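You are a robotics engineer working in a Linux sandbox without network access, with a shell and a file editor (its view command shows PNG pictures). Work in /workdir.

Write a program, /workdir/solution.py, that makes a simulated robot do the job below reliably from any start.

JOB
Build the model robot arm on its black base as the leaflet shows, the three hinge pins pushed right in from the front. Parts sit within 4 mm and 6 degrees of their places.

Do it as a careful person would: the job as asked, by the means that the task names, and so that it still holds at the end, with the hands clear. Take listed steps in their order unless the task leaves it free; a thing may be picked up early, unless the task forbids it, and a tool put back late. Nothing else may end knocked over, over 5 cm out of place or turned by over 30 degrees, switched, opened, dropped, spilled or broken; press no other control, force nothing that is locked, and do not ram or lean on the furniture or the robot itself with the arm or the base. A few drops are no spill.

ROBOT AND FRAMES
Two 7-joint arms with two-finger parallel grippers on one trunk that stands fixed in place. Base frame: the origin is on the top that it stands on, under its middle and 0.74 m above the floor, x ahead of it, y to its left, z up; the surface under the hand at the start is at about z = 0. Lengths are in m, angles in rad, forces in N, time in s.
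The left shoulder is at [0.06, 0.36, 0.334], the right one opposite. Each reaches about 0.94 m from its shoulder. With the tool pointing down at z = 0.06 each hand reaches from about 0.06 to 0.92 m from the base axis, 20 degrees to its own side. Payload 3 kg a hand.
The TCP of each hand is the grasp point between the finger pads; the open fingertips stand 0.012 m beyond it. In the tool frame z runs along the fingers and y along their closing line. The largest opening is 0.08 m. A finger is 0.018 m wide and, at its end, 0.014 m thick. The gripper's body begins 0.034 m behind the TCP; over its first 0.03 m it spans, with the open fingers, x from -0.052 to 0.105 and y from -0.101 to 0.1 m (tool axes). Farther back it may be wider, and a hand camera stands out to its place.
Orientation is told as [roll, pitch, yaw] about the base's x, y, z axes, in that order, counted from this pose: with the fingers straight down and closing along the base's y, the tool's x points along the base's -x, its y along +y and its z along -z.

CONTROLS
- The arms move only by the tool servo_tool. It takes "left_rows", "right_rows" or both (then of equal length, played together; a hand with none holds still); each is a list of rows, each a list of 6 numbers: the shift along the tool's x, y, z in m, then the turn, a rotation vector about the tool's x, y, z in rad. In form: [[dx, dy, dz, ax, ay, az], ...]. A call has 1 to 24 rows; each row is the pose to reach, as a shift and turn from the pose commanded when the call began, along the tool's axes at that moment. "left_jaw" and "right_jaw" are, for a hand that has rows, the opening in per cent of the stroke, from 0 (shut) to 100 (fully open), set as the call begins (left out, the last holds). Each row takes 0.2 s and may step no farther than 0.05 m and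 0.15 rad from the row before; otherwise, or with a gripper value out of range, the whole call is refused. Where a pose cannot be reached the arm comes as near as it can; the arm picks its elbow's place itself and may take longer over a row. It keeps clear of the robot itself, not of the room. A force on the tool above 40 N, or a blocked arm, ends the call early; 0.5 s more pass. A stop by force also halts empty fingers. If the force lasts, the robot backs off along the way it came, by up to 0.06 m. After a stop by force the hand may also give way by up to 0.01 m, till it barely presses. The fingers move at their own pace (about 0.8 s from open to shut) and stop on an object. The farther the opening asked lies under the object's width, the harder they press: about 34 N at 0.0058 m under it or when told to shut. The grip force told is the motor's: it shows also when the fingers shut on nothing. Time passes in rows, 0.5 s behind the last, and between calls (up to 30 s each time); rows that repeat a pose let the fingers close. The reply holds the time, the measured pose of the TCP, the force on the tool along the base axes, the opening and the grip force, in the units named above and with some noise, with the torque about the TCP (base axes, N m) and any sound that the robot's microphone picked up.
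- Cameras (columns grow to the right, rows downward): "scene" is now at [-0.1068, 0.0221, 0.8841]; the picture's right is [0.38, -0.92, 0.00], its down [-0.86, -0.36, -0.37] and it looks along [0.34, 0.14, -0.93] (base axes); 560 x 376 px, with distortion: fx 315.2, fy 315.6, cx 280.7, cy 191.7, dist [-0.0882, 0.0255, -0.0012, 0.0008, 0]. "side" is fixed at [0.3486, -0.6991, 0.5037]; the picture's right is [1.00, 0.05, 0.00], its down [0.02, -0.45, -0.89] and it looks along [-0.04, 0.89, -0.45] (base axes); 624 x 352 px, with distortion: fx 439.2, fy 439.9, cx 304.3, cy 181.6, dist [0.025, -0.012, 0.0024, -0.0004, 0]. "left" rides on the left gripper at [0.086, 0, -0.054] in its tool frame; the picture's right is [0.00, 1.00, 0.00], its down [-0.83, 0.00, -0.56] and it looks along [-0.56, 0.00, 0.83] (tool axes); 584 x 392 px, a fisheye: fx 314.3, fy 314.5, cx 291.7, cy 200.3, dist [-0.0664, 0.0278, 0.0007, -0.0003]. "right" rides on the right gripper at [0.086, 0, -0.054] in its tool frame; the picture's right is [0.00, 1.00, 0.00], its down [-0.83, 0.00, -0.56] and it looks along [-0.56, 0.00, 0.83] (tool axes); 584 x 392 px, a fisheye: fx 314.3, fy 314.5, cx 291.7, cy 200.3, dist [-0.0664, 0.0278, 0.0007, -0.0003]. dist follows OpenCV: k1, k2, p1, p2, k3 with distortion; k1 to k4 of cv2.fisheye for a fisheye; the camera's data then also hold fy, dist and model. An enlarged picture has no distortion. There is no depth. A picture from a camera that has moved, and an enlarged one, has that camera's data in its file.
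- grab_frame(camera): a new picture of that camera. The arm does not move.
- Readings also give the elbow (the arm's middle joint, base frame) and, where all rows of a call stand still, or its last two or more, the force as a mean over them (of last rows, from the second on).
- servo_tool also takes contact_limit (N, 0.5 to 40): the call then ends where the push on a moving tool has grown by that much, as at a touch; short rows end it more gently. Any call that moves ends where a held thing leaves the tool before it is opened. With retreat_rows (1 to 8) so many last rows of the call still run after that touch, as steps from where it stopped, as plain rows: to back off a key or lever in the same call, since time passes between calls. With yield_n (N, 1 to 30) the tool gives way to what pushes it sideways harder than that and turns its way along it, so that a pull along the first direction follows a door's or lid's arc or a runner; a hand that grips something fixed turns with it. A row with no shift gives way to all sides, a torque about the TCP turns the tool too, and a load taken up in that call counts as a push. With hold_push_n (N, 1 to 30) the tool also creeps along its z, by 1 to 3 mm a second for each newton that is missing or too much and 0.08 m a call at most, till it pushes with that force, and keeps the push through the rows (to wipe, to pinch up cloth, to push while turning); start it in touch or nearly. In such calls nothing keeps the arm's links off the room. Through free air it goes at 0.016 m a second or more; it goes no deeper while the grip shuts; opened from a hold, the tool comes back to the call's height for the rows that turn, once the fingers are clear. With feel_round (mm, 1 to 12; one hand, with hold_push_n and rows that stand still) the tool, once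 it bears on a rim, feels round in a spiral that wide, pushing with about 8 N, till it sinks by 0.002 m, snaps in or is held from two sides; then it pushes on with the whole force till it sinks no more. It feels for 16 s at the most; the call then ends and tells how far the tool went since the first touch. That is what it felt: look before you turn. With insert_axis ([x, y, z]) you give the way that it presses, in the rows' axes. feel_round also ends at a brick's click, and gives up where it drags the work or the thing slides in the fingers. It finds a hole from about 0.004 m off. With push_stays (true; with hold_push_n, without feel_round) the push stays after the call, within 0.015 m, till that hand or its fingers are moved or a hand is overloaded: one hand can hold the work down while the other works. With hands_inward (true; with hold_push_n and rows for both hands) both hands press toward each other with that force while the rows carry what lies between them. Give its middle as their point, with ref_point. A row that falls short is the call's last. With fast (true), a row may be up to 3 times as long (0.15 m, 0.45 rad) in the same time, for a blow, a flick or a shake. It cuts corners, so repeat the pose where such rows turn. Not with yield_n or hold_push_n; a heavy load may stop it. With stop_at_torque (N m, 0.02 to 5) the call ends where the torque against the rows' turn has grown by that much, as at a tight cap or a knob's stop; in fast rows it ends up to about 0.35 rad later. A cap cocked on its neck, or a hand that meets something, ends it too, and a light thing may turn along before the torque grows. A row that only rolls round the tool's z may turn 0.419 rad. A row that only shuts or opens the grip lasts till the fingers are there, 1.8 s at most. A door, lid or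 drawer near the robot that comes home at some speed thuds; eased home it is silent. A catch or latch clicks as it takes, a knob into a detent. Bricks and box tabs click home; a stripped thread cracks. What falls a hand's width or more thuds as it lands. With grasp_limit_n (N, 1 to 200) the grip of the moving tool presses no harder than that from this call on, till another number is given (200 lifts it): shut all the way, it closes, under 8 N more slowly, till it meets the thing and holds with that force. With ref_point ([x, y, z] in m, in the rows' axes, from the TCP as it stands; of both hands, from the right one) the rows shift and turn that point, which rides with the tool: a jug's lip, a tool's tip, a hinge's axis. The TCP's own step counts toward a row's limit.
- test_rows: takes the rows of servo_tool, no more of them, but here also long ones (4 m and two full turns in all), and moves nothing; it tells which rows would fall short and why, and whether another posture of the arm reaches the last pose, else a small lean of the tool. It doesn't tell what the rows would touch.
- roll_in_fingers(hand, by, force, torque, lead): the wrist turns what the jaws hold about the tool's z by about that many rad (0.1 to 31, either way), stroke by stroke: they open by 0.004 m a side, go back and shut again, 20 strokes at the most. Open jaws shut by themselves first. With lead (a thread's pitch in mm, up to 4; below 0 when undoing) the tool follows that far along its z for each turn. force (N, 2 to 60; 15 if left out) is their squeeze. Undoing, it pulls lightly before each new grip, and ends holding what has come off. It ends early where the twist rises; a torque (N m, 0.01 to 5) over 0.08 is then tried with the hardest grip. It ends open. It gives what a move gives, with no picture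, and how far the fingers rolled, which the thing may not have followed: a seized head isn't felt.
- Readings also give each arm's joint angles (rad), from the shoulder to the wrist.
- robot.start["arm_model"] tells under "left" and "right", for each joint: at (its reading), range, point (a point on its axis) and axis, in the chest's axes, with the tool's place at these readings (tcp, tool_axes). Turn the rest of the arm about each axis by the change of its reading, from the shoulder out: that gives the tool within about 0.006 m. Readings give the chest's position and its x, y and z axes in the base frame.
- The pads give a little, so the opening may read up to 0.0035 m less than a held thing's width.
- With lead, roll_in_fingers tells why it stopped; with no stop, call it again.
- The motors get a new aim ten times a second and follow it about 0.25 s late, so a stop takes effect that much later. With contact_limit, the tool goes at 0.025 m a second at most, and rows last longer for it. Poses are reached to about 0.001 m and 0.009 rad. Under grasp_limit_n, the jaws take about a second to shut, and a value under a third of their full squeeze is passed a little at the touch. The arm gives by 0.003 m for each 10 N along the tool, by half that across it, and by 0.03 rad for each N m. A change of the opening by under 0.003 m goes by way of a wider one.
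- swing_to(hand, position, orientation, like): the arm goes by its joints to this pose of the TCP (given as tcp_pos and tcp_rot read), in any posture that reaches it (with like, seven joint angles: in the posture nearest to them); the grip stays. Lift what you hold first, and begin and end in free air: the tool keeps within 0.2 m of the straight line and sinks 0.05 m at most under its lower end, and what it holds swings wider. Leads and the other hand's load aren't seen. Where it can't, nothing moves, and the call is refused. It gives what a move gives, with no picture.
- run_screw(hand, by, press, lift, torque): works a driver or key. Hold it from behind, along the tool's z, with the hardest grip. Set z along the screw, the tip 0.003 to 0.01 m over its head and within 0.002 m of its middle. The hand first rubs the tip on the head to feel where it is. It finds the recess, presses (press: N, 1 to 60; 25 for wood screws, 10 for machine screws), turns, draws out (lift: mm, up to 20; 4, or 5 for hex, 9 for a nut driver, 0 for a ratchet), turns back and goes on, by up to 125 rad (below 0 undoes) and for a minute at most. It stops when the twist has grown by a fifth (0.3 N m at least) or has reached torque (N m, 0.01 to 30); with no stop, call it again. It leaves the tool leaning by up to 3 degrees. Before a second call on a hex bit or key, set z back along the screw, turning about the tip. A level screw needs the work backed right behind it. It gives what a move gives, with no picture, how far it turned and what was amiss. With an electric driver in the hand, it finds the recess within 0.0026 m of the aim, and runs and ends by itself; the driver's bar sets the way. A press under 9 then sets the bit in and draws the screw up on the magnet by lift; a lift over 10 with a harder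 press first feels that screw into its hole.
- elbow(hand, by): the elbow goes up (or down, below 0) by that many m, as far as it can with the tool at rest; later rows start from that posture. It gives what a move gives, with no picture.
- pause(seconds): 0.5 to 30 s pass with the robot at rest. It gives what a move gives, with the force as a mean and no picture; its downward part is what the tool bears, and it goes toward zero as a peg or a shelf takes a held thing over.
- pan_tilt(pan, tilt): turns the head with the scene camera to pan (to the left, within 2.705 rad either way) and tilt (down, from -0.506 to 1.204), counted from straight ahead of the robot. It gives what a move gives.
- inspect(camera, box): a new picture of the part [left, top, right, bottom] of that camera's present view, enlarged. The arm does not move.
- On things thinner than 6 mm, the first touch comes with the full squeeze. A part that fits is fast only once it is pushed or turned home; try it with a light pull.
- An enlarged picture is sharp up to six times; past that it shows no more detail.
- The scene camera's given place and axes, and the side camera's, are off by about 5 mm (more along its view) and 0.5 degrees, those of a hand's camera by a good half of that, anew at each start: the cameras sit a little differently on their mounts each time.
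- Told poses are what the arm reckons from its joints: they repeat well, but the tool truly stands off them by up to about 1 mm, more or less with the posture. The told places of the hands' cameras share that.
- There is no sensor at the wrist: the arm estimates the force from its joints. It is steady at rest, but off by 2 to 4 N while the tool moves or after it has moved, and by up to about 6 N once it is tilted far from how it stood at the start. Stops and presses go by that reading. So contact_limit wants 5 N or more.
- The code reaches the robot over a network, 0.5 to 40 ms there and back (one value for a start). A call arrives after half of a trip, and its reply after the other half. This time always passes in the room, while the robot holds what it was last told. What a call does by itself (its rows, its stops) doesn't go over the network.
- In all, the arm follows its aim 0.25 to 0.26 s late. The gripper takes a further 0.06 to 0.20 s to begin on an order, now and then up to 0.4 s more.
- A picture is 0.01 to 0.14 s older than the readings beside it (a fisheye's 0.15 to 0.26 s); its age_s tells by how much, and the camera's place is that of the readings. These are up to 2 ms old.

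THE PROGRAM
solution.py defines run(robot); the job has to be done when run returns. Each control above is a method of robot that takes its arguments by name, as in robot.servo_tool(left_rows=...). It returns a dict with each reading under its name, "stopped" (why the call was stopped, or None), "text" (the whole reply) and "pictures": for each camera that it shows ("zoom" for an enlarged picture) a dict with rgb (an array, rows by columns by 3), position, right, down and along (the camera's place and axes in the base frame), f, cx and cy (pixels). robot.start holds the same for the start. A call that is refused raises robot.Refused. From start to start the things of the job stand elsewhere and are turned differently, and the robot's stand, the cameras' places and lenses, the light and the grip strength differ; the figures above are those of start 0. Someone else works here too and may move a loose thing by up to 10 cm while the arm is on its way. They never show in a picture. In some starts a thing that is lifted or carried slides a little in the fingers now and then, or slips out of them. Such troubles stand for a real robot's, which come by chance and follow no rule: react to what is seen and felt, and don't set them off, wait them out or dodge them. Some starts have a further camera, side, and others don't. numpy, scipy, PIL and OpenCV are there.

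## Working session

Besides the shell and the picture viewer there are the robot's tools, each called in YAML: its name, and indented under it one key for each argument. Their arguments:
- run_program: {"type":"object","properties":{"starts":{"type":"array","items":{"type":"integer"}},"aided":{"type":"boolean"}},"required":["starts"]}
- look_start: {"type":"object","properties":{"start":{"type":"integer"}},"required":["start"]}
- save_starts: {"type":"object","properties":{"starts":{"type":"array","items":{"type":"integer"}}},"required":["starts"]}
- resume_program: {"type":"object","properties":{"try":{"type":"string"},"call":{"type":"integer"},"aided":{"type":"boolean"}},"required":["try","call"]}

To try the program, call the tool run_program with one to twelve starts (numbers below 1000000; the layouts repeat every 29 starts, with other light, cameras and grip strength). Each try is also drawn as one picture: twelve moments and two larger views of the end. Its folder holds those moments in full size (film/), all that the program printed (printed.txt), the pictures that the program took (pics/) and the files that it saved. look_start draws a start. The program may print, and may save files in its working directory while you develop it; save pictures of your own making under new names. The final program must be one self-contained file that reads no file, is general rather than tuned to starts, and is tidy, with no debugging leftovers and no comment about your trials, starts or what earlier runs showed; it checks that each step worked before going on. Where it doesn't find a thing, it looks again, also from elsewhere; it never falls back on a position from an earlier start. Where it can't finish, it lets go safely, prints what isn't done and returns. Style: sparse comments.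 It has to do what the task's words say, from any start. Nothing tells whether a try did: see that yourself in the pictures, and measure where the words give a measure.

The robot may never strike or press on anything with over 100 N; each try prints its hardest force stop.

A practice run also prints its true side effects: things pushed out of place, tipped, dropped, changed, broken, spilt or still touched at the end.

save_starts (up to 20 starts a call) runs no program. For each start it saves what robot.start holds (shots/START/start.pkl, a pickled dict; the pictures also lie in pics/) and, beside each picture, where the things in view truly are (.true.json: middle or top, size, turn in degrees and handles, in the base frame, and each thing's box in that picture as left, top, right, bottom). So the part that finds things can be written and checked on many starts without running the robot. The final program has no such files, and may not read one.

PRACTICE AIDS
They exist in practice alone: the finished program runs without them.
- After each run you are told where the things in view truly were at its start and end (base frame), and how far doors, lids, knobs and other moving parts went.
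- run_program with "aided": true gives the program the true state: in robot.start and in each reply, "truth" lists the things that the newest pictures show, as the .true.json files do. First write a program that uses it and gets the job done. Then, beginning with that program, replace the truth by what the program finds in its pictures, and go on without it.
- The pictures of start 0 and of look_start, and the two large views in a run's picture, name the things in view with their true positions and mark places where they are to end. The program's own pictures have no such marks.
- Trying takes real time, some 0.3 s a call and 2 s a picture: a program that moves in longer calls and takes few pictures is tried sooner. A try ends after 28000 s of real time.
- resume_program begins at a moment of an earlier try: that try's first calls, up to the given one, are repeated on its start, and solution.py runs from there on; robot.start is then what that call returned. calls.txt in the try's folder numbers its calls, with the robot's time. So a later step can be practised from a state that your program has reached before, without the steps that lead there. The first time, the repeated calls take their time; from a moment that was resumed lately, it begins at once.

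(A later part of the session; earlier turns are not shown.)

```bash
cd /workdir; cat src/g_survey.py src/h_bench.py
```

```text
# ---------------------------------------------------------------- finding things on the table

# log(red / green) and log(blue / green), counted from those of the wood
HUES = {"wood": (0, 0), "grey": (-0.19, 0.27), "teal": (-0.7, 0.28), "blue": (-0.55, 0.68), "yellow": (-0.05, -0.62),
        "red": (0.62, 0.1)}
SHRINK = 2


def hue_number(colour):
    return list(HUES).index(colour if colour in HUES else "grey")


def disc(radius):
    return cv2.getStructuringElement(cv2.MORPH_ELLIPSE, (2 * radius + 1,) * 2)


def fill(mask, uv, value=1):
    cv2.fillConvexPoly(mask, cv2.convexHull(np.round(np.clip(uv, -2e4, 2e4)).astype(np.int32)), value)


@functools.cache
def headings(kind, stance):
    """The different poses of a part that lies in one of its stances, turned about the upright."""
    poses = np.array(spins(24 * int(np.ceil(kind.shape.radius / (45 * MM))))) @ kind.stances[stance]
    traces = np.einsum("aij,btij->abt", poses[:, :3, :3], (poses[:, None] @ kind.turns)[..., :3, :3]).max(2)
    return poses[~np.tril(traces > 2.9999, -1).any(1)]


def bulky(mask, size):
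    return cv2.morphologyEx(mask.astype(np.uint8), cv2.MORPH_OPEN, np.ones((size | 1, size | 1), np.uint8)) > 0


class Overview:
    """A picture of the table from above with its pixels sorted by colour; the robot's balls and solids hide some."""

    def __init__(self, camera, picture, balls, solids):
        self.camera, self.picture, self.told = camera, picture, camera.told
        self.in_camera = inv(camera.told @ camera.fix) @ picture.T
        hidden = picture.blind.astype(np.uint8)
        rim = np.c_[circle(1, 16), np.zeros(16)]
        for *middle, radius in balls:
            points = middle + (radius + 4 * MM) * 1.05 * rim @ swing_between(EZ, unit(picture.eye - middle)).T
            if points[:, 2].max() < picture.eye[2] - 0.03:
                fill(hidden, picture.project(points))
        for points in solids:
            fill(hidden, picture.project(points[points[:, 2] < picture.eye[2] - 0.005]))
        picture.blind = hidden > 0
        self.seen = ~picture.blind[::SHRINK, ::SHRINK]
        log = np.log(cv2.GaussianBlur(picture.rgb.astype(np.float32), (0, 0), 1)[::SHRINK, ::SHRINK] + 6)
        hue = log[..., ::2] - log[..., 1:2]
        known = hue[self.seen]
        warmth = known[:, 0] - known[:, 1]
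        known = known[norm(known - np.median(known[warmth > np.percentile(warmth, 70)], 0), axis=1) < 0.12]
        away = norm((hue - np.median(known, 0))[..., None, :] - np.float32(list(HUES.values())), axis=3)
        self.hue = away.argmin(2)
        self.wood = self.seen & (away[..., 0] < 0.11)
        light, share = (cv2.blur(np.float32(v), (99, 99)) for v in (self.wood * log[..., 1], self.wood))
        self.light = log[..., 1] - light / (share + 1e-6)
        self.wood &= self.light > -0.8
        self.top = np.zeros(self.wood.shape, np.uint8)
        bare = cv2.morphologyEx(self.wood.astype(np.uint8), cv2.MORPH_OPEN, disc(3))
        fill(self.top, cv2.findNonZero(bare)[:, 0] if bare.any() else np.zeros((1, 2)))
        self.top[cv2.dilate(bulky(bare == 0, 99).astype(np.uint8), disc(3)) > 0] = 0

    def realign(self):
        self.picture.T = self.told @ self.camera.fix @ self.in_camera

    def pixels(self, points):
        return self.picture.project(points) / SHRINK

    def cover(self, parts):
        mask = np.zeros(self.wood.shape, np.uint8)
        for solid, T in placed(parts):
            fill(mask, self.pixels(apply(T, solid.corners)))
        return cv2.dilate(mask, disc(1)) > 0

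    def evidence(self, kind, parts):
        """Two layers: has the part's colour, and is not wood; 1 for yes, -1 for no, 0 where something may hide it."""
        colour = kind.shape.solids[0].colour
        like = self.hue == hue_number(colour)
        if colour == "black":
            like = like & (self.light < -0.45) | (self.hue == 0) & ~self.wood & (self.light < -0.8)
        elif colour == "white":
            like &= self.light > -0.1
        known = self.seen.copy()
        for k in range(1, len(HUES)):
            known &= ~((self.hue == k) & self.cover([p for p in parts if hue_number(p.kind.shape.solids[0].colour) == k]))
        return np.dstack([np.where(like, 1, -1) * known, np.where(self.wood, -1, 1) * self.seen]).astype(np.float32)

    def match(self, kind, T, evidence, reach):
        """How well the part's silhouette agrees with the evidence at best within reach, and at which pose."""
        first, eye = kind.shape.solids[0], apply(inv(T), self.picture.eye)
        solids = sorted(kind.shape.solids, key=lambda solid: -norm(solid.middle - eye))
        corners = [self.pixels(apply(T, solid.corners)) for solid in solids]
        low = np.floor(np.vstack(corners).min(0)).astype(int) - 5
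        size = np.vstack(corners).max(0).astype(int) + 6 - low
        inside, whole = np.zeros((2, *size[::-1]), np.uint8)
        for solid, uv in zip(solids, corners):
            fill(whole, uv - low)
            fill(inside, uv - low, int(solid.colour == first.colour))
        ring = cv2.dilate(whole, disc(4)) - cv2.dilate(whole, disc(1))
        inside, ring, whole = (np.float32(mask / max(mask.sum(), 1)) for mask in (inside, ring, whole))
        kernel = np.dstack([0.5 * inside - 0.3 * ring, 0.2 * whole])
        scale = self.picture.pixel(apply(T, first.middle)) * SHRINK
        n = int(reach / scale)
        window = cv2.warpAffine(evidence, np.float32([[1, 0, n - low[0]], [0, 1, n - low[1]]]), tuple(size + 2 * n),
                                flags=cv2.INTER_NEAREST)
        _, score, _, (u, v) = cv2.minMaxLoc(cv2.matchTemplate(window, kernel, cv2.TM_CCORR))
        return score, shifted(T, scale * np.array([u - n, n - v, 0]))

    def view(self, kind, T, others, border):
        corners = apply(T, kind.shape.corners)
        hiders = [(p.kind.shape, p.T) for p in others] + [(k.shape, T @ slot) for k, slot in kind.slots]
        return View(self.picture.cut(corners, border), in_the_way(hiders, self.picture.eye, corners))

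    def fitted(self, kind, T, others, reach, **options):
        return fit([Guess(kind.shape, T, ON_TABLE)], [self.view(kind, T, others, reach + 8 * MM)], reach, **options)

    def belief(self, kind, guess, evidence):
        """From 0 to 1, how well edges and colours bear a fitted part out; few edges count for less."""
        edges = (guess.score() * guess.seen + 0.45 * 12) / (guess.seen + 12)
        return edges * np.clip(self.match(kind, guess.T, evidence, 0)[0] / 0.45, 0, 1)

    def leads(self, kind, stances, evidence):
        """Rough sightings of a part that lies in one of these stances, the best first."""
        first = kind.shape.solids[0]
        patches = cv2.morphologyEx((evidence[..., 0] > 0).astype(np.uint8), cv2.MORPH_CLOSE, disc(2))
        depth = cv2.distanceTransform(patches, cv2.DIST_L2, 3) * self.top
        pixel, rough = self.picture.pixel(np.zeros(3)) * SHRINK, []
        for _ in range(40):
            _, deepest, _, seed = cv2.minMaxLoc(depth)
            if deepest * pixel < min(0.3 * np.sort(first.half)[1], 7 * MM):
                break
            cv2.circle(depth, seed, int(max(kind.shape.radius / pixel, 1.5 * deepest)), 0, -1)
            for T in (T for stance in stances for T in headings(kind, stance)):
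                middle = apply(T, first.middle)
                T = shifted(T, self.picture.ground(np.array(seed) * SHRINK, middle[2]) - middle)
                rough.append(self.match(kind, T, evidence, kind.shape.radius))
        return sorted((lead for lead in rough if lead[0] > 0.3), key=lambda lead: -lead[0])

    def find(self, kind, parts, fallen, refuted):
        """The best new sighting of a part, as laid out or fallen over: its belief and its pose."""
        evidence, taken = self.evidence(kind, parts), Obstacles(None, placed(parts))
        rough = self.leads(kind, range(1, len(kind.stances)) if fallen else (0,), evidence)
        rough = [r for r in rough if taken.room(apply(r[1], kind.shape.points[::25])).min() > -5 * MM][:30]
        slots = [Part(k, p.T @ slot) for p in parts for k, slot in p.kind.slots if k is kind and not fallen]
        rough += [self.match(kind, slot.T, evidence, 0) for slot in slots]
        quick = [(agree, self.fitted(kind, T, parts, 5 * MM, count=120, finest=5 * MM)) for agree, T in rough if agree > 0.3]
        quick = [(agree + g.score(), g.T) for agree, g in quick if not any(p.same(kind, g.T) for p in parts + refuted)]
        close = [self.fitted(kind, T, parts, 3 * MM) for _, T in sorted(quick, key=lambda q: -q[0])[:4]]
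        found = [(self.belief(kind, g, evidence) + 0.1 * any(slot.same(kind, g.T) for slot in slots), g.T) for g in close]
        return max(found, key=lambda f: f[0], default=(0.0, None))

    def misses(self, part, others):
        """Whether the picture shows that a part is no longer where it was."""
        points = apply(part.T, part.kind.shape.points[::20])
        if self.picture.shows(points).mean() < 0.6:
            return False
        guess = self.fitted(part.kind, part.T, others, 4 * MM)
        alone = self.fitted(part.kind, part.T, [], 4 * MM, finest=4 * MM)
        evidence = self.evidence(part.kind, others)
        note("   still", part.kind.name, guess.seen, alone.seen, self.belief(part.kind, guess, evidence))  # dev
        return guess.seen > 0.5 * alone.seen and self.belief(part.kind, guess, evidence) < 0.55

    def under_cells(self, mask, level=0.0):
        uv = self.pixels(Table.CELLS + level * EZ).astype(np.float32)
        return cv2.remap(mask.astype(np.uint8), uv[..., 0], uv[..., 1], cv2.INTER_NEAREST) > 0


def freely(kind, T, views, reach):
    """Fits a part that may lean on something or lie on top of it."""
    props = [(0, 0, 0, 0, 0, 0), (0, 0, 15, 0, 0, 0)] + [(0, 0, 6, *25 * rz(a * np.pi / 2) @ EX) for a in range(4)]
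    starts = [twisted(T, twist, apply(T, kind.shape.middle)) for twist in props * np.repeat([MM, DEG], 3)]
    best = max((fit([Guess(kind.shape, S, PROPPED)], views, reach, 150, 4 * MM) for S in starts), key=Guess.score)
    return fit([Guess(kind.shape, best.T, PROPPED)], views, 4 * MM, finest=0 if len(views) == 1 else 4 * MM)


def heights(sights, parts, small):
    """How high things other than the parts may stand on each cell of the table; small ones no higher than small."""
    x, y = Table.CELLS[..., 0], Table.CELLS[..., 1]
    height, seen, wood = np.full(x.shape, small), np.zeros(x.shape, bool), np.zeros(x.shape, bool)
    for sight in sights:
        bare = bulky(sight.wood, 3)
        clear = bare | (cv2.dilate(sight.cover(parts).astype(np.uint8), disc(2)) > 0)
        clear = ~bulky(~clear, 3) & sight.seen
        seen |= sight.under_cells(sight.seen)
        wood |= sight.under_cells(bare)
        for level in Table.LEVELS[Table.LEVELS < small]:
            free = sight.under_cells(clear, level)
            height[free] = np.minimum(height[free], level)
    wood = bulky(wood, 9)
    height[~bulky((height > 0) & seen, 3)] = 0
    aside = np.maximum(y - y[wood].max(), y[wood].min() - y)
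    # a wide thing on the table is a leaflet, which leans back from its front edge
    boards = bulky((height > 0) & seen & (aside < 0) & (x > 0.3) & (x < x[wood].max()), 25)
    behind = cv2.dilate(np.cumsum(boards, axis=0).astype(np.float32), np.ones((1, 21))) * Table.CELL
    height[~seen] = np.where(x > 0.34, 0.275, 0.016)[~seen]
    sloping = (height > 0) & (cv2.dilate(boards.astype(np.uint8), disc(10)) > 0)
    height[sloping] = np.maximum(height, np.minimum(1.9 * behind, 0.275))[sloping]
    height[aside > 0] = np.maximum(height, np.where((x > 0.34) & (aside > 0.06), 0.48, 0.14))[aside > 0]
    height[x > x[wood].max() - 5 * MM] = 1.5
    return height


# ---------------------------------------------------------------- moving about the bench

PARKED = np.array([0, -0.3, 0, 1.8, 0, 1.64, 0])
HAND_CAMERA, OTHER_CAMERA, SCENE_CAMERA = spread(0.4, 0.08), spread(1.5, 0.2), spread(6, 0.5)
LOOKOUTS = ((0.24, 0.6, 0.62), (0.2, -0.15, 0.5), (0.42, 0.2, 0.55), (0.1, 0.15, 0.5), (0.42, -0.35, 0.55),
            (0.05, 0.7, 0.55), (0.05, -0.6, 0.55))


class Bench:
    """The robot, what is known of the things round it, and safe ways to move and to look."""

    def __init__(self, robot):
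        self.robot = robot
        self.hands = [Hand(robot, name) for name in ("left", "right")]
        self.scene = Camera(robot, "scene")
        self.parts, self.refuted, self.surveyed = [], [], False
        x, y = Table.CELLS[..., 0], Table.CELLS[..., 1]
        self.table = Table(np.where(x > 0.4, 0.27, 0.1))

    def other(self, hand):
        return self.hands[hand is self.hands[0]]

    def standing(self, *without):
        return [p for p in self.parts if p not in without and not any(p is hand.held for hand in self.hands)]

    @property
    def base(self):
        return next(p for p in self.parts if p.kind is BASE)

    def with_riders(self, part):
        """The part and all that is fitted to it."""
        riders = [p for p in self.parts if p.step and p.step.host is part.kind and (part.step or part.kind is BASE)]
        return [part] + [p for rider in riders for p in self.with_riders(rider)]

    def shift(self, part, T):
        change = T @ inv(part.T)
        for p in self.with_riders(part):
            p.T = change @ p.T

    def space(self, hand, *reserved):
        other = self.other(hand)
        return Space(hand, Obstacles(self.table, placed(self.standing())),
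                     np.vstack([other.filled(other.q, other.gear), *reserved]))

    def swings(self, hand, goal):
        """Tries to bring the arm to a posture; tells whether it got there."""
        space = self.space(hand)
        for margin in (22, 14, 7, 3) if abs(goal - hand.q).max() > 0.02 else ():
            try:
                for q in space.route(hand.q, goal, hand.gear, margin * MM, hand.wake) or ():
                    hand.swing(q)
            except self.robot.Refused as refusal:
                note("refused", refusal, hand.name, hand.q.round(3).tolist(), q.round(3).tolist(), self.other(hand).q.round(3).tolist(), hand.held and (hand.held.kind.name, hand.grip.T.round(4).tolist()))  # dev
                space.shy += 8 * MM
            if hand.stands_at(goal):
                break
        hand.stands_at(goal) or note("no route", hand.name, hand.q.round(3).tolist(), goal.round(3).tolist(), self.other(hand).q.round(3).tolist())  # dev
        return hand.stands_at(goal)

    def travel(self, hand, goal):
        if not self.swings(hand, goal):
            self.make_room(hand, hand.filled(np.linspace(hand.q, goal, 8), hand.gear, 40 * MM))
            if not self.swings(hand, goal):
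                raise Mishap(f"no way for the {hand.name} arm")

    def park(self, hand, reserved):
        """Brings the arm up to where it leaves most room to the reserved balls; tells whether it could."""
        q = np.array([hand.q] + [PARKED + [angle, lean, 0, bend, 0, 0, 0] for angle in np.arange(-1.8, 1.9, 0.2)
< truncated lines 275-276 >
...gaps = between_balls(*hand.balls(q, hand.gear), reserved[:, :3], reserved[:, 3])
        costs = 5 * shortfall(gaps[:, 10:].min(1), 60 * MM) + 2 * shortfall(gaps[:, 2:10], 45 * MM).sum(1)
        costs[1:] += 0.3 + 8 * shortfall(self.space(hand).room(q[1:], hand.gear).min(1), 20 * MM)
        costs[0] += np.inf if hand.T[2, 3] < 0.42 else 0
        return any(self.swings(hand, q[k]) for k in np.argsort(costs + 0.15 * abs(q - hand.q).sum(1))[:3])

    def make_room(self, hand, reserved):
        """Parks the other arm, and this one before it if it shuts the other in."""
        other = self.other(hand)
        if not self.park(other, reserved) and not hand.way_out:
            self.park(hand, other.filled(other.q, other.gear))
            self.park(other, reserved)

    def hiders(self, *without):
        return ([(p.kind.shape, p.T) for p in self.parts if p not in without]
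                + [(hand_shape(h.grip.width if h.held else h.width), h.T) for h in self.hands])

    def view(self, camera, points, parts, prior=HAND_CAMERA, border=8 * MM):
        picture = camera.zoom(points, border)
        return View(picture, in_the_way(self.hiders(*parts), picture.eye, points), prior)

    def vantages(self, hand, middle, dislike, reserved):
        """Postures for a look at middle, the best first; dislike rates the camera's place."""
        space, other = self.space(hand, *reserved), self.other(hand)
        blockers = np.vstack([other.filled(other.q, other.gear[:0], 0.0), hand.column, np.array(MAST) * MM])
        options, found = [], []
        for e in np.arange(8, 90, 16) * DEG:
            for a in np.linspace(0, 2 * np.pi, int(20 * np.cos(e)) + 2)[1:]:
                way = rz(a) @ ry(-e) @ EX
                sight = middle + np.outer(np.linspace(0.04, 0.22, 10), way)
                if between_balls(sight, 0, blockers[:, :3], blockers[:, 3]).min() > 0 and self.table.room(*sight.T).min() > 5 * MM:
                    cost = dislike(sight[-1])
                    options += [(cost, sight[-1]), (cost + 0.25, middle + 0.31 * way)]
        for n, (cost, eye) in enumerate(sorted(options, key=lambda option: option[0])):
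            while found and found[0][0] < cost + 0.3:
                yield heapq.heappop(found)
            extra, q = aimed(space, eye, middle)
            if q is not None:
                heapq.heappush(found, (cost + extra, n, hand, eye, q))
        yield from sorted(found)

    def observer(self, hands, middle, dislike, reserved=()):
        """Brings one of the hands to a good place for a look at middle; gives that hand, if one got there."""
        options, missed = [self.vantages(hand, middle, dislike, reserved) for hand in hands if not hand.held], []
        for cost, _, hand, eye, q in heapq.merge(*options, key=lambda option: option[0]):
            if len(missed) < 4 and all(h is not hand or norm(eye - e) > 0.16 for h, e in missed):
                note("  vantage", hand.name, cost)  # dev
                if self.swings(hand, q):
                    hand.open(STROKE)
                    return hand
                missed.append((hand, eye))
        return None

    def cameras(self, parts):
        """The hands' cameras that have the parts in view as they stand."""
        points = np.vstack([part.corners for part in parts])
        return [hand.camera for hand in self.hands if hand.held is parts[0]
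                or hand.camera.shows(points).mean() > 0.6 and norm(hand.camera.eye - points.mean(0)) < 0.42]

    def planned_view(self, eye, points, parts):
        middle = points.mean(0)
        size = norm(points - middle, axis=1).max() / norm(middle - eye)
        picture = Picture(np.zeros((580, 580, 0)), pose(swing_between(EZ, unit(middle - eye)), eye), 280 / size, (290, 290))
        return View(picture, in_the_way(self.hiders(*parts), eye, points), OTHER_CAMERA)

    def sight(self, camera, low, high):
        balls, solids = [np.array(MAST[:-7]) * MM], []
        for hand in self.hands:
            own = hand.camera is camera
            balls.append(hand.filled(hand.q, hand.gear[:0 if own else None], 0.0))
            solids += [apply(hand.T, solid.corners) for solid in hand_shape(hand.width).solids if own]
        return Overview(camera, camera.overview(low, high), np.vstack(balls), solids)

    def sights(self):
        """Overviews of the table, one after another, from more and more places."""
        for hand in self.hands:
            self.travel(hand, PARKED)
        self.scene.turn(0.2, 1.17)
        yield self.sight(self.scene, (-0.08, -0.7), (0.88, 0.92))
        for x, y, z in LOOKOUTS:
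            hand = self.hands[y < 0.1]
            eye = np.array([x + 0.04, y, z])
            self.make_room(hand, np.array([[*eye, 0.18]]))
            q = aimed(self.space(hand), eye, np.array([x, y, 0]))[1]
            if q is not None and self.swings(hand, q):
                hand.rest()
                yield self.sight(hand.camera, (max(x - 0.4, -0.1), y - 0.4), (x + 0.4, y + 0.4))

    def lacking(self, kinds=KIT):
        return [kind for kind in kinds if sum(p.kind is kind for p in self.parts) < kind.count]

    def search(self, sights, least, kinds=KIT):
        """Adds the lacking parts that the sights show, the surest first."""
        hope = 0.86
        leads = {(kind, sight, fallen): (hope - 0.06 * fallen, None, None)
                 for kind in kinds for sight in sights for fallen in range(min(len(kind.stances), 2))}
        while lacking := self.lacking(kinds):
            kind, sight, fallen = key = max((key for key in leads if key[0] in lacking), key=lambda key: leads[key][0])
            belief, T, known = leads[key]
            if belief < least:
                return
            if known != len(self.parts):
                belief, T = sight.find(kind, self.parts, fallen, self.refuted)
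                leads[key] = belief - 0.06 * fallen, T, len(self.parts)
                continue
            note("  found", kind.name, sight.camera.name, fallen, belief, apply(T, kind.shape.middle), heading(T) / DEG)  # dev
            self.parts.append(Part(kind, T))
            leads.update({(k, s, 0): (hope, None, None) for k, _ in kind.slots for s in sights})

    def search_propped(self, sights, kind):
        """Adds a part that has come to rest on or against something, if the sights together bear it out."""
        leads = [(agree, Part(kind, T), sight) for sight in sights
                 for agree, T in sight.leads(kind, range(len(kind.stances)), sight.evidence(kind, self.parts))]
        leads = sorted((lead for lead in leads if self.table.room(*lead[1].middle[:, None]) > 0), key=lambda lead: -lead[0])
        quick = [fit([Guess(kind.shape, part.T, PROPPED)], [sight.view(kind, part.T, self.parts, 20 * MM)], 6 * MM, 120, 6 * MM)
                 for _, part, sight in leads[:200]]
        tried, found = self.parts + self.refuted, []
        for guess in sorted(quick, key=lambda guess: -guess.score()):
            views = [s.view(kind, guess.T, self.parts, 25 * MM) for s in sights if s.picture.shows(guess.about[None]).all()]
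            if views and len(found) < 10 and not any(p.same(kind, guess.T) for p in tried):
                tried.append(Part(kind, guess.T))
                found.append(freely(kind, guess.T, views, 9 * MM))
        found = [guess for guess in found if not any(p.same(kind, guess.T) for p in self.parts + self.refuted)]
        best = max(found, key=lambda guess: (guess.score() - 0.45) * guess.seen, default=None)
        note("  propped", kind.name, len(leads), [(round(g.score(), 2), g.seen, (apply(g.T, kind.shape.middle) * 1e3).round()) for g in found], best and best.T[:3, 2])  # dev
        if best and best.score() > 0.5:
            self.parts.append(Part(kind, best.T, prior=PROPPED))

    def first_survey(self):
        for hand in self.hands:
            hand.move(shifted(hand.aim, np.clip(0.45 - hand.T[2, 3], 0, 0.15) * EZ), step=40 * MM)
        self.parts, more = [], self.sights()
        sights = [next(more)]
        self.table = Table(heights(sights, [], 0.1))
        sights += itertools.islice(more, 2)
        self.search(sights, 0.65, [BASE])
        if self.lacking([BASE]):
            sights += more
            self.search(sights, 0.6, [BASE])
        if self.lacking([BASE]):
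            raise Mishap("the base is not to be seen")
        base = self.parts[0]
        self.table = Table(heights(sights, [base], 0.1))
        self.calibrate(base)
        for sight in sights:
            sight.realign()
        self.match_up(sights[:1], 14 * MM)
        self.search(sights, 0.72)
        self.match_up(sights, 5 * MM)
        self.complete(sights, more)
        self.table, self.surveyed = Table(heights(sights, self.parts, 0.06)), True
        keep_survey(self, sights)  # dev

    def match_up(self, sights, reach):
        """Fits all parts in all sights together, which also tells how the scene camera sits."""
        guesses = [Guess(p.kind.shape, p.T, spread(0.3, 0.1) if p.kind is BASE else ON_TABLE) for p in self.parts]
        views = [View(s.picture, prior=SCENE_CAMERA if s.camera is self.scene else OTHER_CAMERA) for s in sights]
        fit(guesses, views, reach, 250)
        note("matched", [round(g.score(), 2) for g in guesses], [twist_to(v.start, v.picture.T, v.about) * 1e3 for v in views])  # dev
        for part, guess in zip(self.parts, guesses):
            part.T = guess.T
        self.scene.fix = inv(self.scene.told) @ views[0].picture.T @ inv(views[0].start) @ self.scene.told @ self.scene.fix
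        sights[0].realign()

    def complete(self, sights, more):
        """Looks from more places while parts are lacking, and at last takes less sure sightings too."""
        while self.lacking((BASE, *PARTS)) and (sight := next(more, None)):
            self.forget_moved(sight)
            sights.append(sight)
            self.search([sight], 0.72)
        self.search(sights, 0.58)
        for kind in self.lacking(PARTS):
            self.search_propped(sights, kind)
        if self.lacking((BASE, *PARTS)):
            self.refuted = []

    def forget_moved(self, sight):
        """Drops the loose parts that are no longer there, and follows the model if it has been shifted."""
        for part in [p for p in self.standing() if p.kind in (BASE, *PARTS) and not p.step]:
            if sight.misses(part, self.standing(part)):
                note("  gone", part.kind.name)  # dev
                if len(model := self.with_riders(part)) == 1:
                    self.parts.remove(part)
                elif (found := sight.find(BASE, self.standing(*model), False, []))[0] > 0.55:
                    self.shift(part, found[1])

    def survey(self):
        """Finds out what has moved, and where to."""
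        more = self.sights()
        sights = [next(more)]
        for holder in [p for p in self.parts if p.kind.slots]:
            belief, T = sights[0].find(holder.kind, self.standing(holder), False, [])
            note("  holder", holder.kind.name, belief, belief and twist_to(holder.T, holder.kind.nearest(T, holder.T), holder.middle) * 1e3)  # dev
            holder.T = T if belief > 0.7 else holder.T
        self.forget_moved(sights[0])
        self.search(sights, 0.72, (BASE, *PARTS))
        self.complete(sights, more)
        keep_survey(self, sights)  # dev

    def calibrate(self, base):
        """Finds how the hands' cameras sit on their mounts, from views of the base all round."""
        sightings = []
        for hand in self.hands:
            self.make_room(hand, np.array([[*base.middle + h * EZ, 0.15] for h in (0.2, 0.35, 0.5)]))
            space, used = self.space(hand), []
            tools = [pose(rz(yaw) @ ry(-tilt) @ FINGERS_DOWN) for yaw in np.arange(24) * np.pi / 12 for tilt in (-0.5, -0.1, 0.4)]
            tools = np.array([shifted(T, base.middle - apply(T @ MOUNT, 0.2 * EZ)) for T in tools])
            q, index = hand.solve(tools, 16)
            usable = space.room(q, hand.gear).min(1) > 20 * MM
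            q, R = q[usable], tools[index[usable], :3, :3]
            for _ in range(4 if len(q) else 0):
                novelty = np.min([norm(R - S, axis=(1, 2)) for S in used] + [np.full(len(q), 2.0)], axis=0)
                k = np.argmin(posture_cost(hand, q) + 0.04 * abs(q - hand.q).sum(1) - novelty)
                used.append(R[k])
                if not self.swings(hand, q[k]):
                    continue
                hand.rest()
                view = self.view(hand.camera, base.corners, [base], FIXED)
                guess = fit([Guess(BASE.shape, base.T, spread(15, 4), base.middle)], [view], 20 * MM)
                note("calib", hand.name, guess.score(), guess.seen, twist_to(base.T, guess.T, base.middle) * 1e3)  # dev
                keep("calib", [guess], [view], hand=hand.T)  # dev
                if guess.score() > 0.6:
                    sightings.append((hand.camera, view.start, guess))
        cameras = [hand.camera for hand in self.hands]
        info, pull = block_diag(spread([50, 50, 0.5], [0.05, 0.05, 20]), *[spread(4, 0.4)] * 2), np.zeros(18)
        for camera, T, guess in sightings:
            to_world = lever(base.middle - T[:3, 3]) @ np.kron(np.eye(2), T[:3, :3])
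            J = np.hstack([np.eye(6)] + [-to_world * (camera is c) for c in cameras])
            weight = inv(inv(guess.info + spread(50, 20)) + inv(spread(0.4, 0.08)))
            info += J.T @ weight @ J
            pull += J.T @ weight @ twist_to(base.T, guess.T, base.middle)
        move, *fixes = np.linalg.solve(info, pull).reshape(3, 6)
        note("calibrated", move * 1e3, np.array(fixes) * 1e3, "sd", np.sqrt(np.diag(inv(info))) * 1e3)  # dev
        base.T = twisted(base.T, move, base.middle)
        for camera, fix in zip(cameras, fixes):
            camera.fix = camera.fix @ pose(turn(fix[3:]), fix[:3])


def aimed(space, eye, target):
    """The cost of the best posture that points the hand's camera from eye at target, and that posture."""
    hand, R = space.arm, swing_between(EZ, unit(target - eye))
    q = hand.solve([pose(R @ rz(roll), eye) @ inv(MOUNT) for roll in np.arange(12) * np.pi / 6], 12)[0]
    if not len(q):
        return np.inf, None
    room = space.room(q, hand.gear)
    outer = room[:, 10:].min(1)
    costs = posture_cost(hand, q) + 0.05 * abs(q - hand.q).sum(1) + 2 * shortfall(outer, AMPLE)
    costs[(outer < 15 * MM) | (room.min(1) < 0)] = np.inf
    return (costs.min(), q[costs.argmin()]) if costs.min() < np.inf else (np.inf, None)


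def in_the_way(hiders, eye, points):
    """Those of the hiders that come near the sight lines from eye to the points."""
    middle = points.mean(0)
    ray, size, near = middle - eye, norm(points - middle, axis=1).max(), []
    for shape, T in hiders:
        centre = apply(T, shape.middle) - eye
        if norm(centre - np.clip(centre @ ray / (ray @ ray), 0, 1) * ray) < shape.radius + size + 10 * MM:
            near.append((shape, T))
    return near
```

```bash
cd /workdir; cat src/i_planner.py src/k_job.py
```

```text
# ---------------------------------------------------------------- what to do next

DETOUR, EASY_FIT, HARD_FIT = 1.5, 3.0, 4.8
SITES = sorted(((0.3 + abs(angle) / 360 + shift / 200, angle * DEG, shift * MM * rz(way * np.pi / 4) @ EX)
                for angle in (0, -28, 28, -55, 55, -90, 90, -135, 135) for shift in (0, 45, 90)
                for way in range(8 if shift else 1)), key=lambda site: site[0])[1:]
FOOTPRINT = box((-81, 69), 59, (11, 12)).skin(10 * MM)
SHOVE = 30 * MM
DOT = Kind("spot to press", Shape([lathe([(1, 0), (1, 1)])]))
POKES = [Grip(pose(FINGERS_DOWN @ ry(-tilt * DEG)) @ at(-9 * np.sign(tilt), 0, -12), 0.0) for tilt in range(-90, 91, 10)]


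class Planner(Bench):
    """Chooses hands and grips and, where no grip serves both ends, a place to set a part down and grip it anew."""

    def __init__(self, robot):
        super().__init__(robot)
        self.shy, self.siting, self.slides, self.put_off = SHY, [], 0, set()

    def fitted(self, step):
        return next((p for p in self.parts if p.step is step), None)

    def undone(self):
        return [step for step in LEAFLET if not self.fitted(step)]

    def loose(self, kind):
        return [p for p in self.parts if p.kind is kind and not p.step]

    def host(self, step, parts=None):
        return next(p for p in parts or self.parts if p.kind is step.host and (p.step or p.kind is BASE))

    def goal(self, step, parts=None):
        return self.host(step, parts).T @ step.place

    def way(self, step, parts=None):
        return self.host(step, parts).T[:3, :3] @ step.way

    def supposing(self, **changes):
        trial = copy.copy(self)
        vars(trial).update(changes)
        return trial

    def ahead(self, due):
        """The parts as they will stand when a step is due."""
        parts, n = self.standing(), LEAFLET.index(due)
        for step in LEAFLET[:n]:
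            if not self.fitted(step):
                parts.append(Part(step.kind, self.goal(step, parts), step))
        return [p for p in parts if p.step or p.kind not in PARTS
                or any(p.kind is step.kind and p.due in (step, None) for step in LEAFLET[n:])]

    def spaces(self, parts, without):
        obstacles = Obstacles(self.table, placed([p for p in parts if p is not without]))
        return [Space(hand, obstacles, self.other(hand).column, self.shy) for hand in self.hands]

    def beginnings(self, part, parts, askew=False):
        """How a leg can begin: an arm's space, the visit that takes the part unless it is held, and the grips."""
        spaces = self.spaces(parts, part)
        return ([(space, (), [space.arm.grip]) for space in spaces if space.arm.held is part]
                or [(space, (Visit(space, part, part.outward, True, askew=askew),), None) for space in spaces])

    def fitting(self, space, step, parts, grips=None):
        outward = -self.way(step, parts) * (step.depth + 6 * MM)
        return Visit(space, Part(step.kind, self.goal(step, parts), step), outward, False, grips)

    def floor_room(self, places, part):
        """How far it is from these places on the table to anything but the part."""
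        things = Obstacles(None, placed(self.standing(part))).room(places * [1, 1, 0] + 8 * MM * EZ, ample=0.2)
        return np.minimum(things, self.table.field[(0, *Table.index(*places.T[:2]))] * MM)

    def spots(self, part):
        """Free places on the table that are handy for one arm or the other, with their costs."""
        cells = Table.CELLS[::5, ::5].reshape(-1, 3)
        room = self.floor_room(cells, part) - part.kind.shape.radius
        away = norm(cells - self.base.middle, axis=1)
        costs = 2 * shortfall(room, 80 * MM) + 6 * shortfall(away, 0.3) + 20 * shortfall(0.5, away)
        costs[(room < 10 * MM) | (cells[:, 0] < 0.12)] = np.inf
        spots = []
        for hand in self.hands * 2:
            handy = costs + ((norm((cells - hand.shoulder)[:, :2], axis=1) - 0.42) / 0.25) ** 2
            k = handy.argmin()
            if handy[k] < np.inf:
                spots.append((0.3 * costs[k], cells[k]))
                costs[norm(cells - cells[k], axis=1) < 0.1] = np.inf
        return spots

    def restings(self, part):
        """Poses in which the part can be left on the table or in an empty slot, with their costs."""
        kind = part.kind
        slots = [Part(kind, holder.T @ T @ at(z=2)) for holder in self.parts for k, T in holder.kind.slots if k is kind is PIN]
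        out = [(0, slot) for slot in slots if all(norm(p.middle - slot.middle) > 30 * MM for p in self.loose(kind))]
        for cost, spot in self.spots(part):
            for stance, T in enumerate(kind.stances):
                poses = headings(kind, stance) if apply(T, kind.shape.corners)[:, 2].min() < MM else []
                out += [(cost + (stance > 0), Part(kind, shifted(T, spot - apply(T, kind.shape.middle) * [1, 1, 0])))
                        for T in poses[::1 + len(poses) // 13]]
        return out

    def hangings(self, hand):
        """Poses, with their costs, in which a part that sits oddly in the fingers can be let go just above the table."""
        kind, out, spots = hand.held.kind, [], self.spots(hand.held)
        for tilt in np.arange(-45, 46, 15) * DEG:
            tool = pose(FINGERS_DOWN @ ry(tilt))
            T = tool @ inv(hand.grip.T)
            low = min(apply(T, kind.shape.corners)[:, 2].min(), apply(tool, hand_skin(hand.width))[:, 2].min() - 5 * MM)
            out += [(cost + 200 * (apply(T, kind.shape.middle)[2] - low), Part(kind, shifted(S @ T, spot - low * EZ)))
                    for cost, spot in spots for S in spins(8)]
        return out

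    def direct(self, step, candidates, limit):
        parts = self.ahead(step)
        return cheapest([(0, [take + (self.fitting(space, step, parts, grips),)])
                         for part in candidates for space, take, grips in self.beginnings(part, parts)], limit)

    def detour(self, step, candidates, limit):
        """Sets a part down now where it can be gripped well when the step is due."""
        parts, options = self.ahead(step), []
        for part in candidates:
            beginnings = self.beginnings(part, self.standing(), True)
            fits = [self.fitting(space, step, parts) for space in self.spaces(parts, part)]
            for cost, resting in self.restings(part):
                firsts = [take + (Visit(space, resting, DOWN_TO_TABLE, False, grips),) for space, take, grips in beginnings]
                seconds = [(Visit(put.space, resting, UP, True), put) for put in fits]
                options += [(cost + DETOUR * (1 + part.moves), legs) for legs in itertools.product(firsts, seconds)]
        return cheapest(options, limit)

    def chain(self, step, candidates, limit=14):
        """The cost and the transfers of the best way to fit one of the candidates."""
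        direct = self.direct(step, candidates, min(limit, 9))
        if direct[0] < EASY_FIT:
            return direct
        return min(direct, self.detour(step, candidates, min(direct[0], limit)), key=lambda found: found[0])

    def move_to(self, part, restings):
        beginnings = self.beginnings(part, self.standing(), True)
        return cheapest([(cost, [take + (Visit(space, resting, DOWN_TO_TABLE, False, grips),)])
                         for cost, resting in restings for space, take, grips in beginnings], 14)[1]

    def aside(self, part):
        """Transfers that bring a part to a free place, if possible to one that suits its step."""
        steps = [step for step in self.undone() if step.kind is part.kind and part.due in (step, None)]
        return steps and self.detour(steps[-1], [part], 14)[1] or self.move_to(part, self.restings(part))

    def righting(self, candidates):
        """Transfers that lay a fallen part down anew, as one new grip may not be enough to right it."""
        for part in candidates:
            up = part.kind.stances[0][2, :3]
            if part.T[2, :3] @ up < 0.97 and part.moves < 2:
                return self.move_to(part, [(cost, p) for cost, p in self.restings(part) if p.T[2, :3] @ up > -0.7])
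        return None

    def takeable(self, part, parts):
        return cheapest([(0, [take]) for _, take, _ in self.beginnings(part, parts, True)], 9)[1]

    def shoving(self, candidates):
        """A stroke for closed fingers that pushes a part out of a corner where it cannot be gripped."""
        options = []
        for part in [p for p in candidates if not self.takeable(p, self.standing())]:
            spaces = self.spaces(self.standing(), part)
            for way in rz(np.arange(12) * np.pi / 6) @ EX:
                cost = shortfall(self.floor_room(part.middle + np.outer([0.5, 1, 1.5], SHOVE * way), part), 80 * MM).sum()
                end = part.middle + (SHOVE + ((part.corners - part.middle) @ way).min()) * way
                for extra, z in ((0, 5 * MM), (0.5, part.middle[2] + 4 * MM)):
                    spot = Part(DOT, at_height(pose(p=end), z))
                    options += [(2 * cost + extra, [(Visit(space, spot, -(SHOVE + 22 * MM) * way, False, POKES[5:-5]),)])
                                for space in spaces]
        return cheapest(options, 14)[1]

    def riddance(self, hand):
        """Transfers that put down what a hand holds, in one way or another."""
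        return self.aside(hand.held) or self.move_to(hand.held, self.hangings(hand))

    def clearing(self, step, candidates):
        """Transfers that take a loose part out of the way of a step."""
        marks = np.array([self.goal(step, self.ahead(step))[:3, 3]] + [p.middle for p in candidates])
        away = {p: norm(marks - p.middle, axis=1).min() for p in self.standing(*candidates)}
        near = sorted((p for p in away if p.kind in PARTS and not p.step and away[p] < 0.2), key=away.get)

        def works_without(parts):
            return self.supposing(parts=[p for p in self.parts if p not in parts]).chain(step, candidates)[1]

        if near and works_without(near):
            n = next(n for n in range(len(near)) if works_without(near[:n + 1]))
            return next(filter(None, map(self.aside, near[n::-1])), None)
        return None

    def trouble(self, T, steps, limit):
        """How hard the steps are with the base at T and no other loose part about; the hardest goes to the front."""
        total = 0.0
        for step in list(steps):
            trial = self.supposing(parts=[Part(BASE, T)] + [p for p in self.parts if p.kind in (RACK, PIN_REST, step.kind)])
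            cost = trial.chain(step, trial.loose(step.kind), HARD_FIT + min(limit - total, 5))[0]
            total += np.clip(cost - HARD_FIT, 0, 5)
            if cost > HARD_FIT:
                steps.insert(0, steps.pop(steps.index(step)))
            if total >= limit:
                break
        return total

    def sliding(self, T):
        """The loose parts in the way of the base's slide to T, and the transfers for the slide without them."""
        base = self.base
        swept = carried(np.array(through([base.T, T], 10 * MM)), FOOTPRINT)
        near = [p for p in self.standing(base) if Obstacles(None, placed([p])).room(swept).min() < 6 * MM]
        room = self.table.room(*swept.reshape(-1, 3).T).reshape(len(swept), -1).min(1)
        if room.min() < min(room[0], 6 * MM) or any(p.kind not in PARTS for p in near):
            return near, None
        return near, cheapest([(0, [(Slide(space, base, T),)]) for space in self.spaces(self.standing(*near), base)], 5)[1]

    def best_site(self):
        """The base's pose, or another one if a step would be too hard with it as it stands."""
        takeable = [part.kind for part in self.parts if part.kind in PARTS and self.takeable(part, [])]
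        best, steps = self.base.T, [step for step in LEAFLET if step.kind in takeable]
        least = self.trouble(best, steps, np.inf)
        note("  trouble", least, steps[0].title)  # dev
        for cost, angle, shift in SITES:
            T = pose(rz(angle) @ self.base.T[:3, :3], self.base.T[:3, 3] + shift)
            near, transfers = self.sliding(T) if cost + 0.5 < least else ([], None)
            if transfers and (cost := cost + 0.5 * len(near)) < least:
                cost += self.trouble(T, steps, least - cost)
                if cost < least and all(map(self.aside, near)):
                    note("  site", cost, angle / DEG, shift, [p.kind.name for p in near])  # dev
                    least, best = cost, T
        return best

    def resite(self):
        """The next transfers that bring the base to its site, if it is not there."""
        if all(apart(self.base.T, T, 12, 4) for T in self.siting):
            self.siting = [self.base.T, self.best_site()]
        if not apart(self.base.T, self.siting[1], 12, 4):
            return None
        near, transfers = self.sliding(self.siting[1])
        return self.aside(near[0]) if near else transfers

    def prepare(self, step):
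        """The transfers that lead to a step, if need be with less room to the robot's own body; marks its part."""
        loose = self.loose(step.kind)
        candidates = [p for p in loose if p.due is step] or [p for p in loose if not p.due] or loose
        for trial in (self.supposing(shy=shy) for shy in (SHY, 4 * MM, -4 * MM, -10 * MM) if candidates):
            cost, transfers = trial.chain(step, candidates)
            note("  plan", step.title, trial.shy / MM, cost, len(transfers or ()))  # dev
            if transfers:
                transfers[0].part.due = step
            elif step is not self.undone()[0] and trial.supposing(parts=self.ahead(step)).chain(step, candidates)[1]:
                break
            if transfers := transfers or trial.righting(candidates) or trial.clearing(step, candidates):
                return transfers
        self.put_off.add(step)
        return None

    def plan(self):
        """The next transfers; what has to be moved for any step is moved while the model is still low."""
        step, *later = self.undone()
        for hand in self.hands:
            if hand.held:
                return hand.held.kind is step.kind and self.chain(step, [hand.held])[1] or self.riddance(hand)
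        if step is LEAFLET[0] and self.slides < 4 and (transfers := self.resite()):
            return transfers
        for ahead in [step, *later]:
            if ahead not in self.put_off and not any(p.due is ahead for p in self.parts):
                transfers = self.prepare(ahead)
                if transfers and not transfers[0].goal.step:
                    return transfers
        return self.prepare(step) or self.shoving(self.loose(step.kind))


# ---------------------------------------------------------------- the job

UNLOCKED = [step for step in LEAFLET if step.kind in (PIN, MOTOR, FOREARM, STYLUS)]


class Job(Handler):
    def advance(self):
        """Makes one transfer."""
        if self.lacking([BASE]):
            raise Mishap("the base is not to be seen")
        for part in self.standing():
            if not part.examined:
                self.examine(part)
        transfer, *_ = self.plan() or [None]
        if not transfer:
            raise Mishap(f"no way to fit the {self.undone()[0].title}")
        note("STEP", self.undone()[0].title, "|", transfer.part.kind.name, transfer.hand.name, "fit" if transfer.goal.step else "aside", transfer.take.T[:3, 2], transfer.put.T[:3, 2], "skew", transfer.take.skew, transfer.goal.middle)  # dev
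        if transfer.part.kind is DOT:
            self.poke(transfer, np.zeros(3), 8)
            raise Mishap(f"the {self.undone()[0].title} had to be pushed clear")
        if transfer.hand.held or self.pick(transfer):
            (self.insert if transfer.goal.step else self.set_down)(transfer)

    def review(self):
        """Checks all that may have worked loose, and again if something had to be pressed."""
        steps, presses = UNLOCKED, -1
        while not self.undone() and presses < (presses := sum(part.presses for part in self.parts)):
            note("REVIEW")  # dev
            for step in steps:
                self.confirm(step)
            steps = [step for step in steps if step.level]

    def back_off(self):
        """Brings both hands into free air; a part that has left the fingers has to be found again."""
        for hand in self.hands:
            hand.rest()
            hand.shunned += [hand.reach.T] if hand.reach else []
            if not hand.holds:
                self.parts = [part for part in self.parts if part is not hand.held]
                hand.open(hand.opening)
            hand.back_out()

    def build(self):
        if self.surveyed:
            self.back_off()
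            self.survey()
        else:
            self.first_survey()
        for _ in range(3 * len(LEAFLET)):
            self.review()
            if not self.undone():
                return
            self.advance()

    def leave(self):
        """Puts down what is still held and parks both arms."""
        self.back_off()
        for hand in self.hands * 3:
            if hand.held and (transfers := self.riddance(hand)):
                self.set_down(transfers[0])
        for hand in self.hands:
            if hand.held:
                above = hand.aim
                hand.play(straight(above, at_height(above, 0), 4 * MM), contact_limit=6)
                hand.open(min(hand.width + 12 * MM, STROKE))
                hand.move(above)
            self.travel(hand, PARKED)

    def persist(self, action, tries):
        for _ in range(tries):
            try:
                return action()
            except (Mishap, self.robot.Refused, np.linalg.LinAlgError) as mishap:
                note("MISHAP", mishap)  # dev
                print("Trying again:", mishap)


def run(robot):
    robot = Recorder(robot)  # dev
    job = Job(robot)
    job.persist(job.build, 20)
    job.persist(job.leave, 3)
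    for step in LEAFLET:
        if not job.fitted(step) or step in UNLOCKED and not job.sits(step, 4, 6):
            print("Not done:", step.title)
    finale(job)  # dev
```

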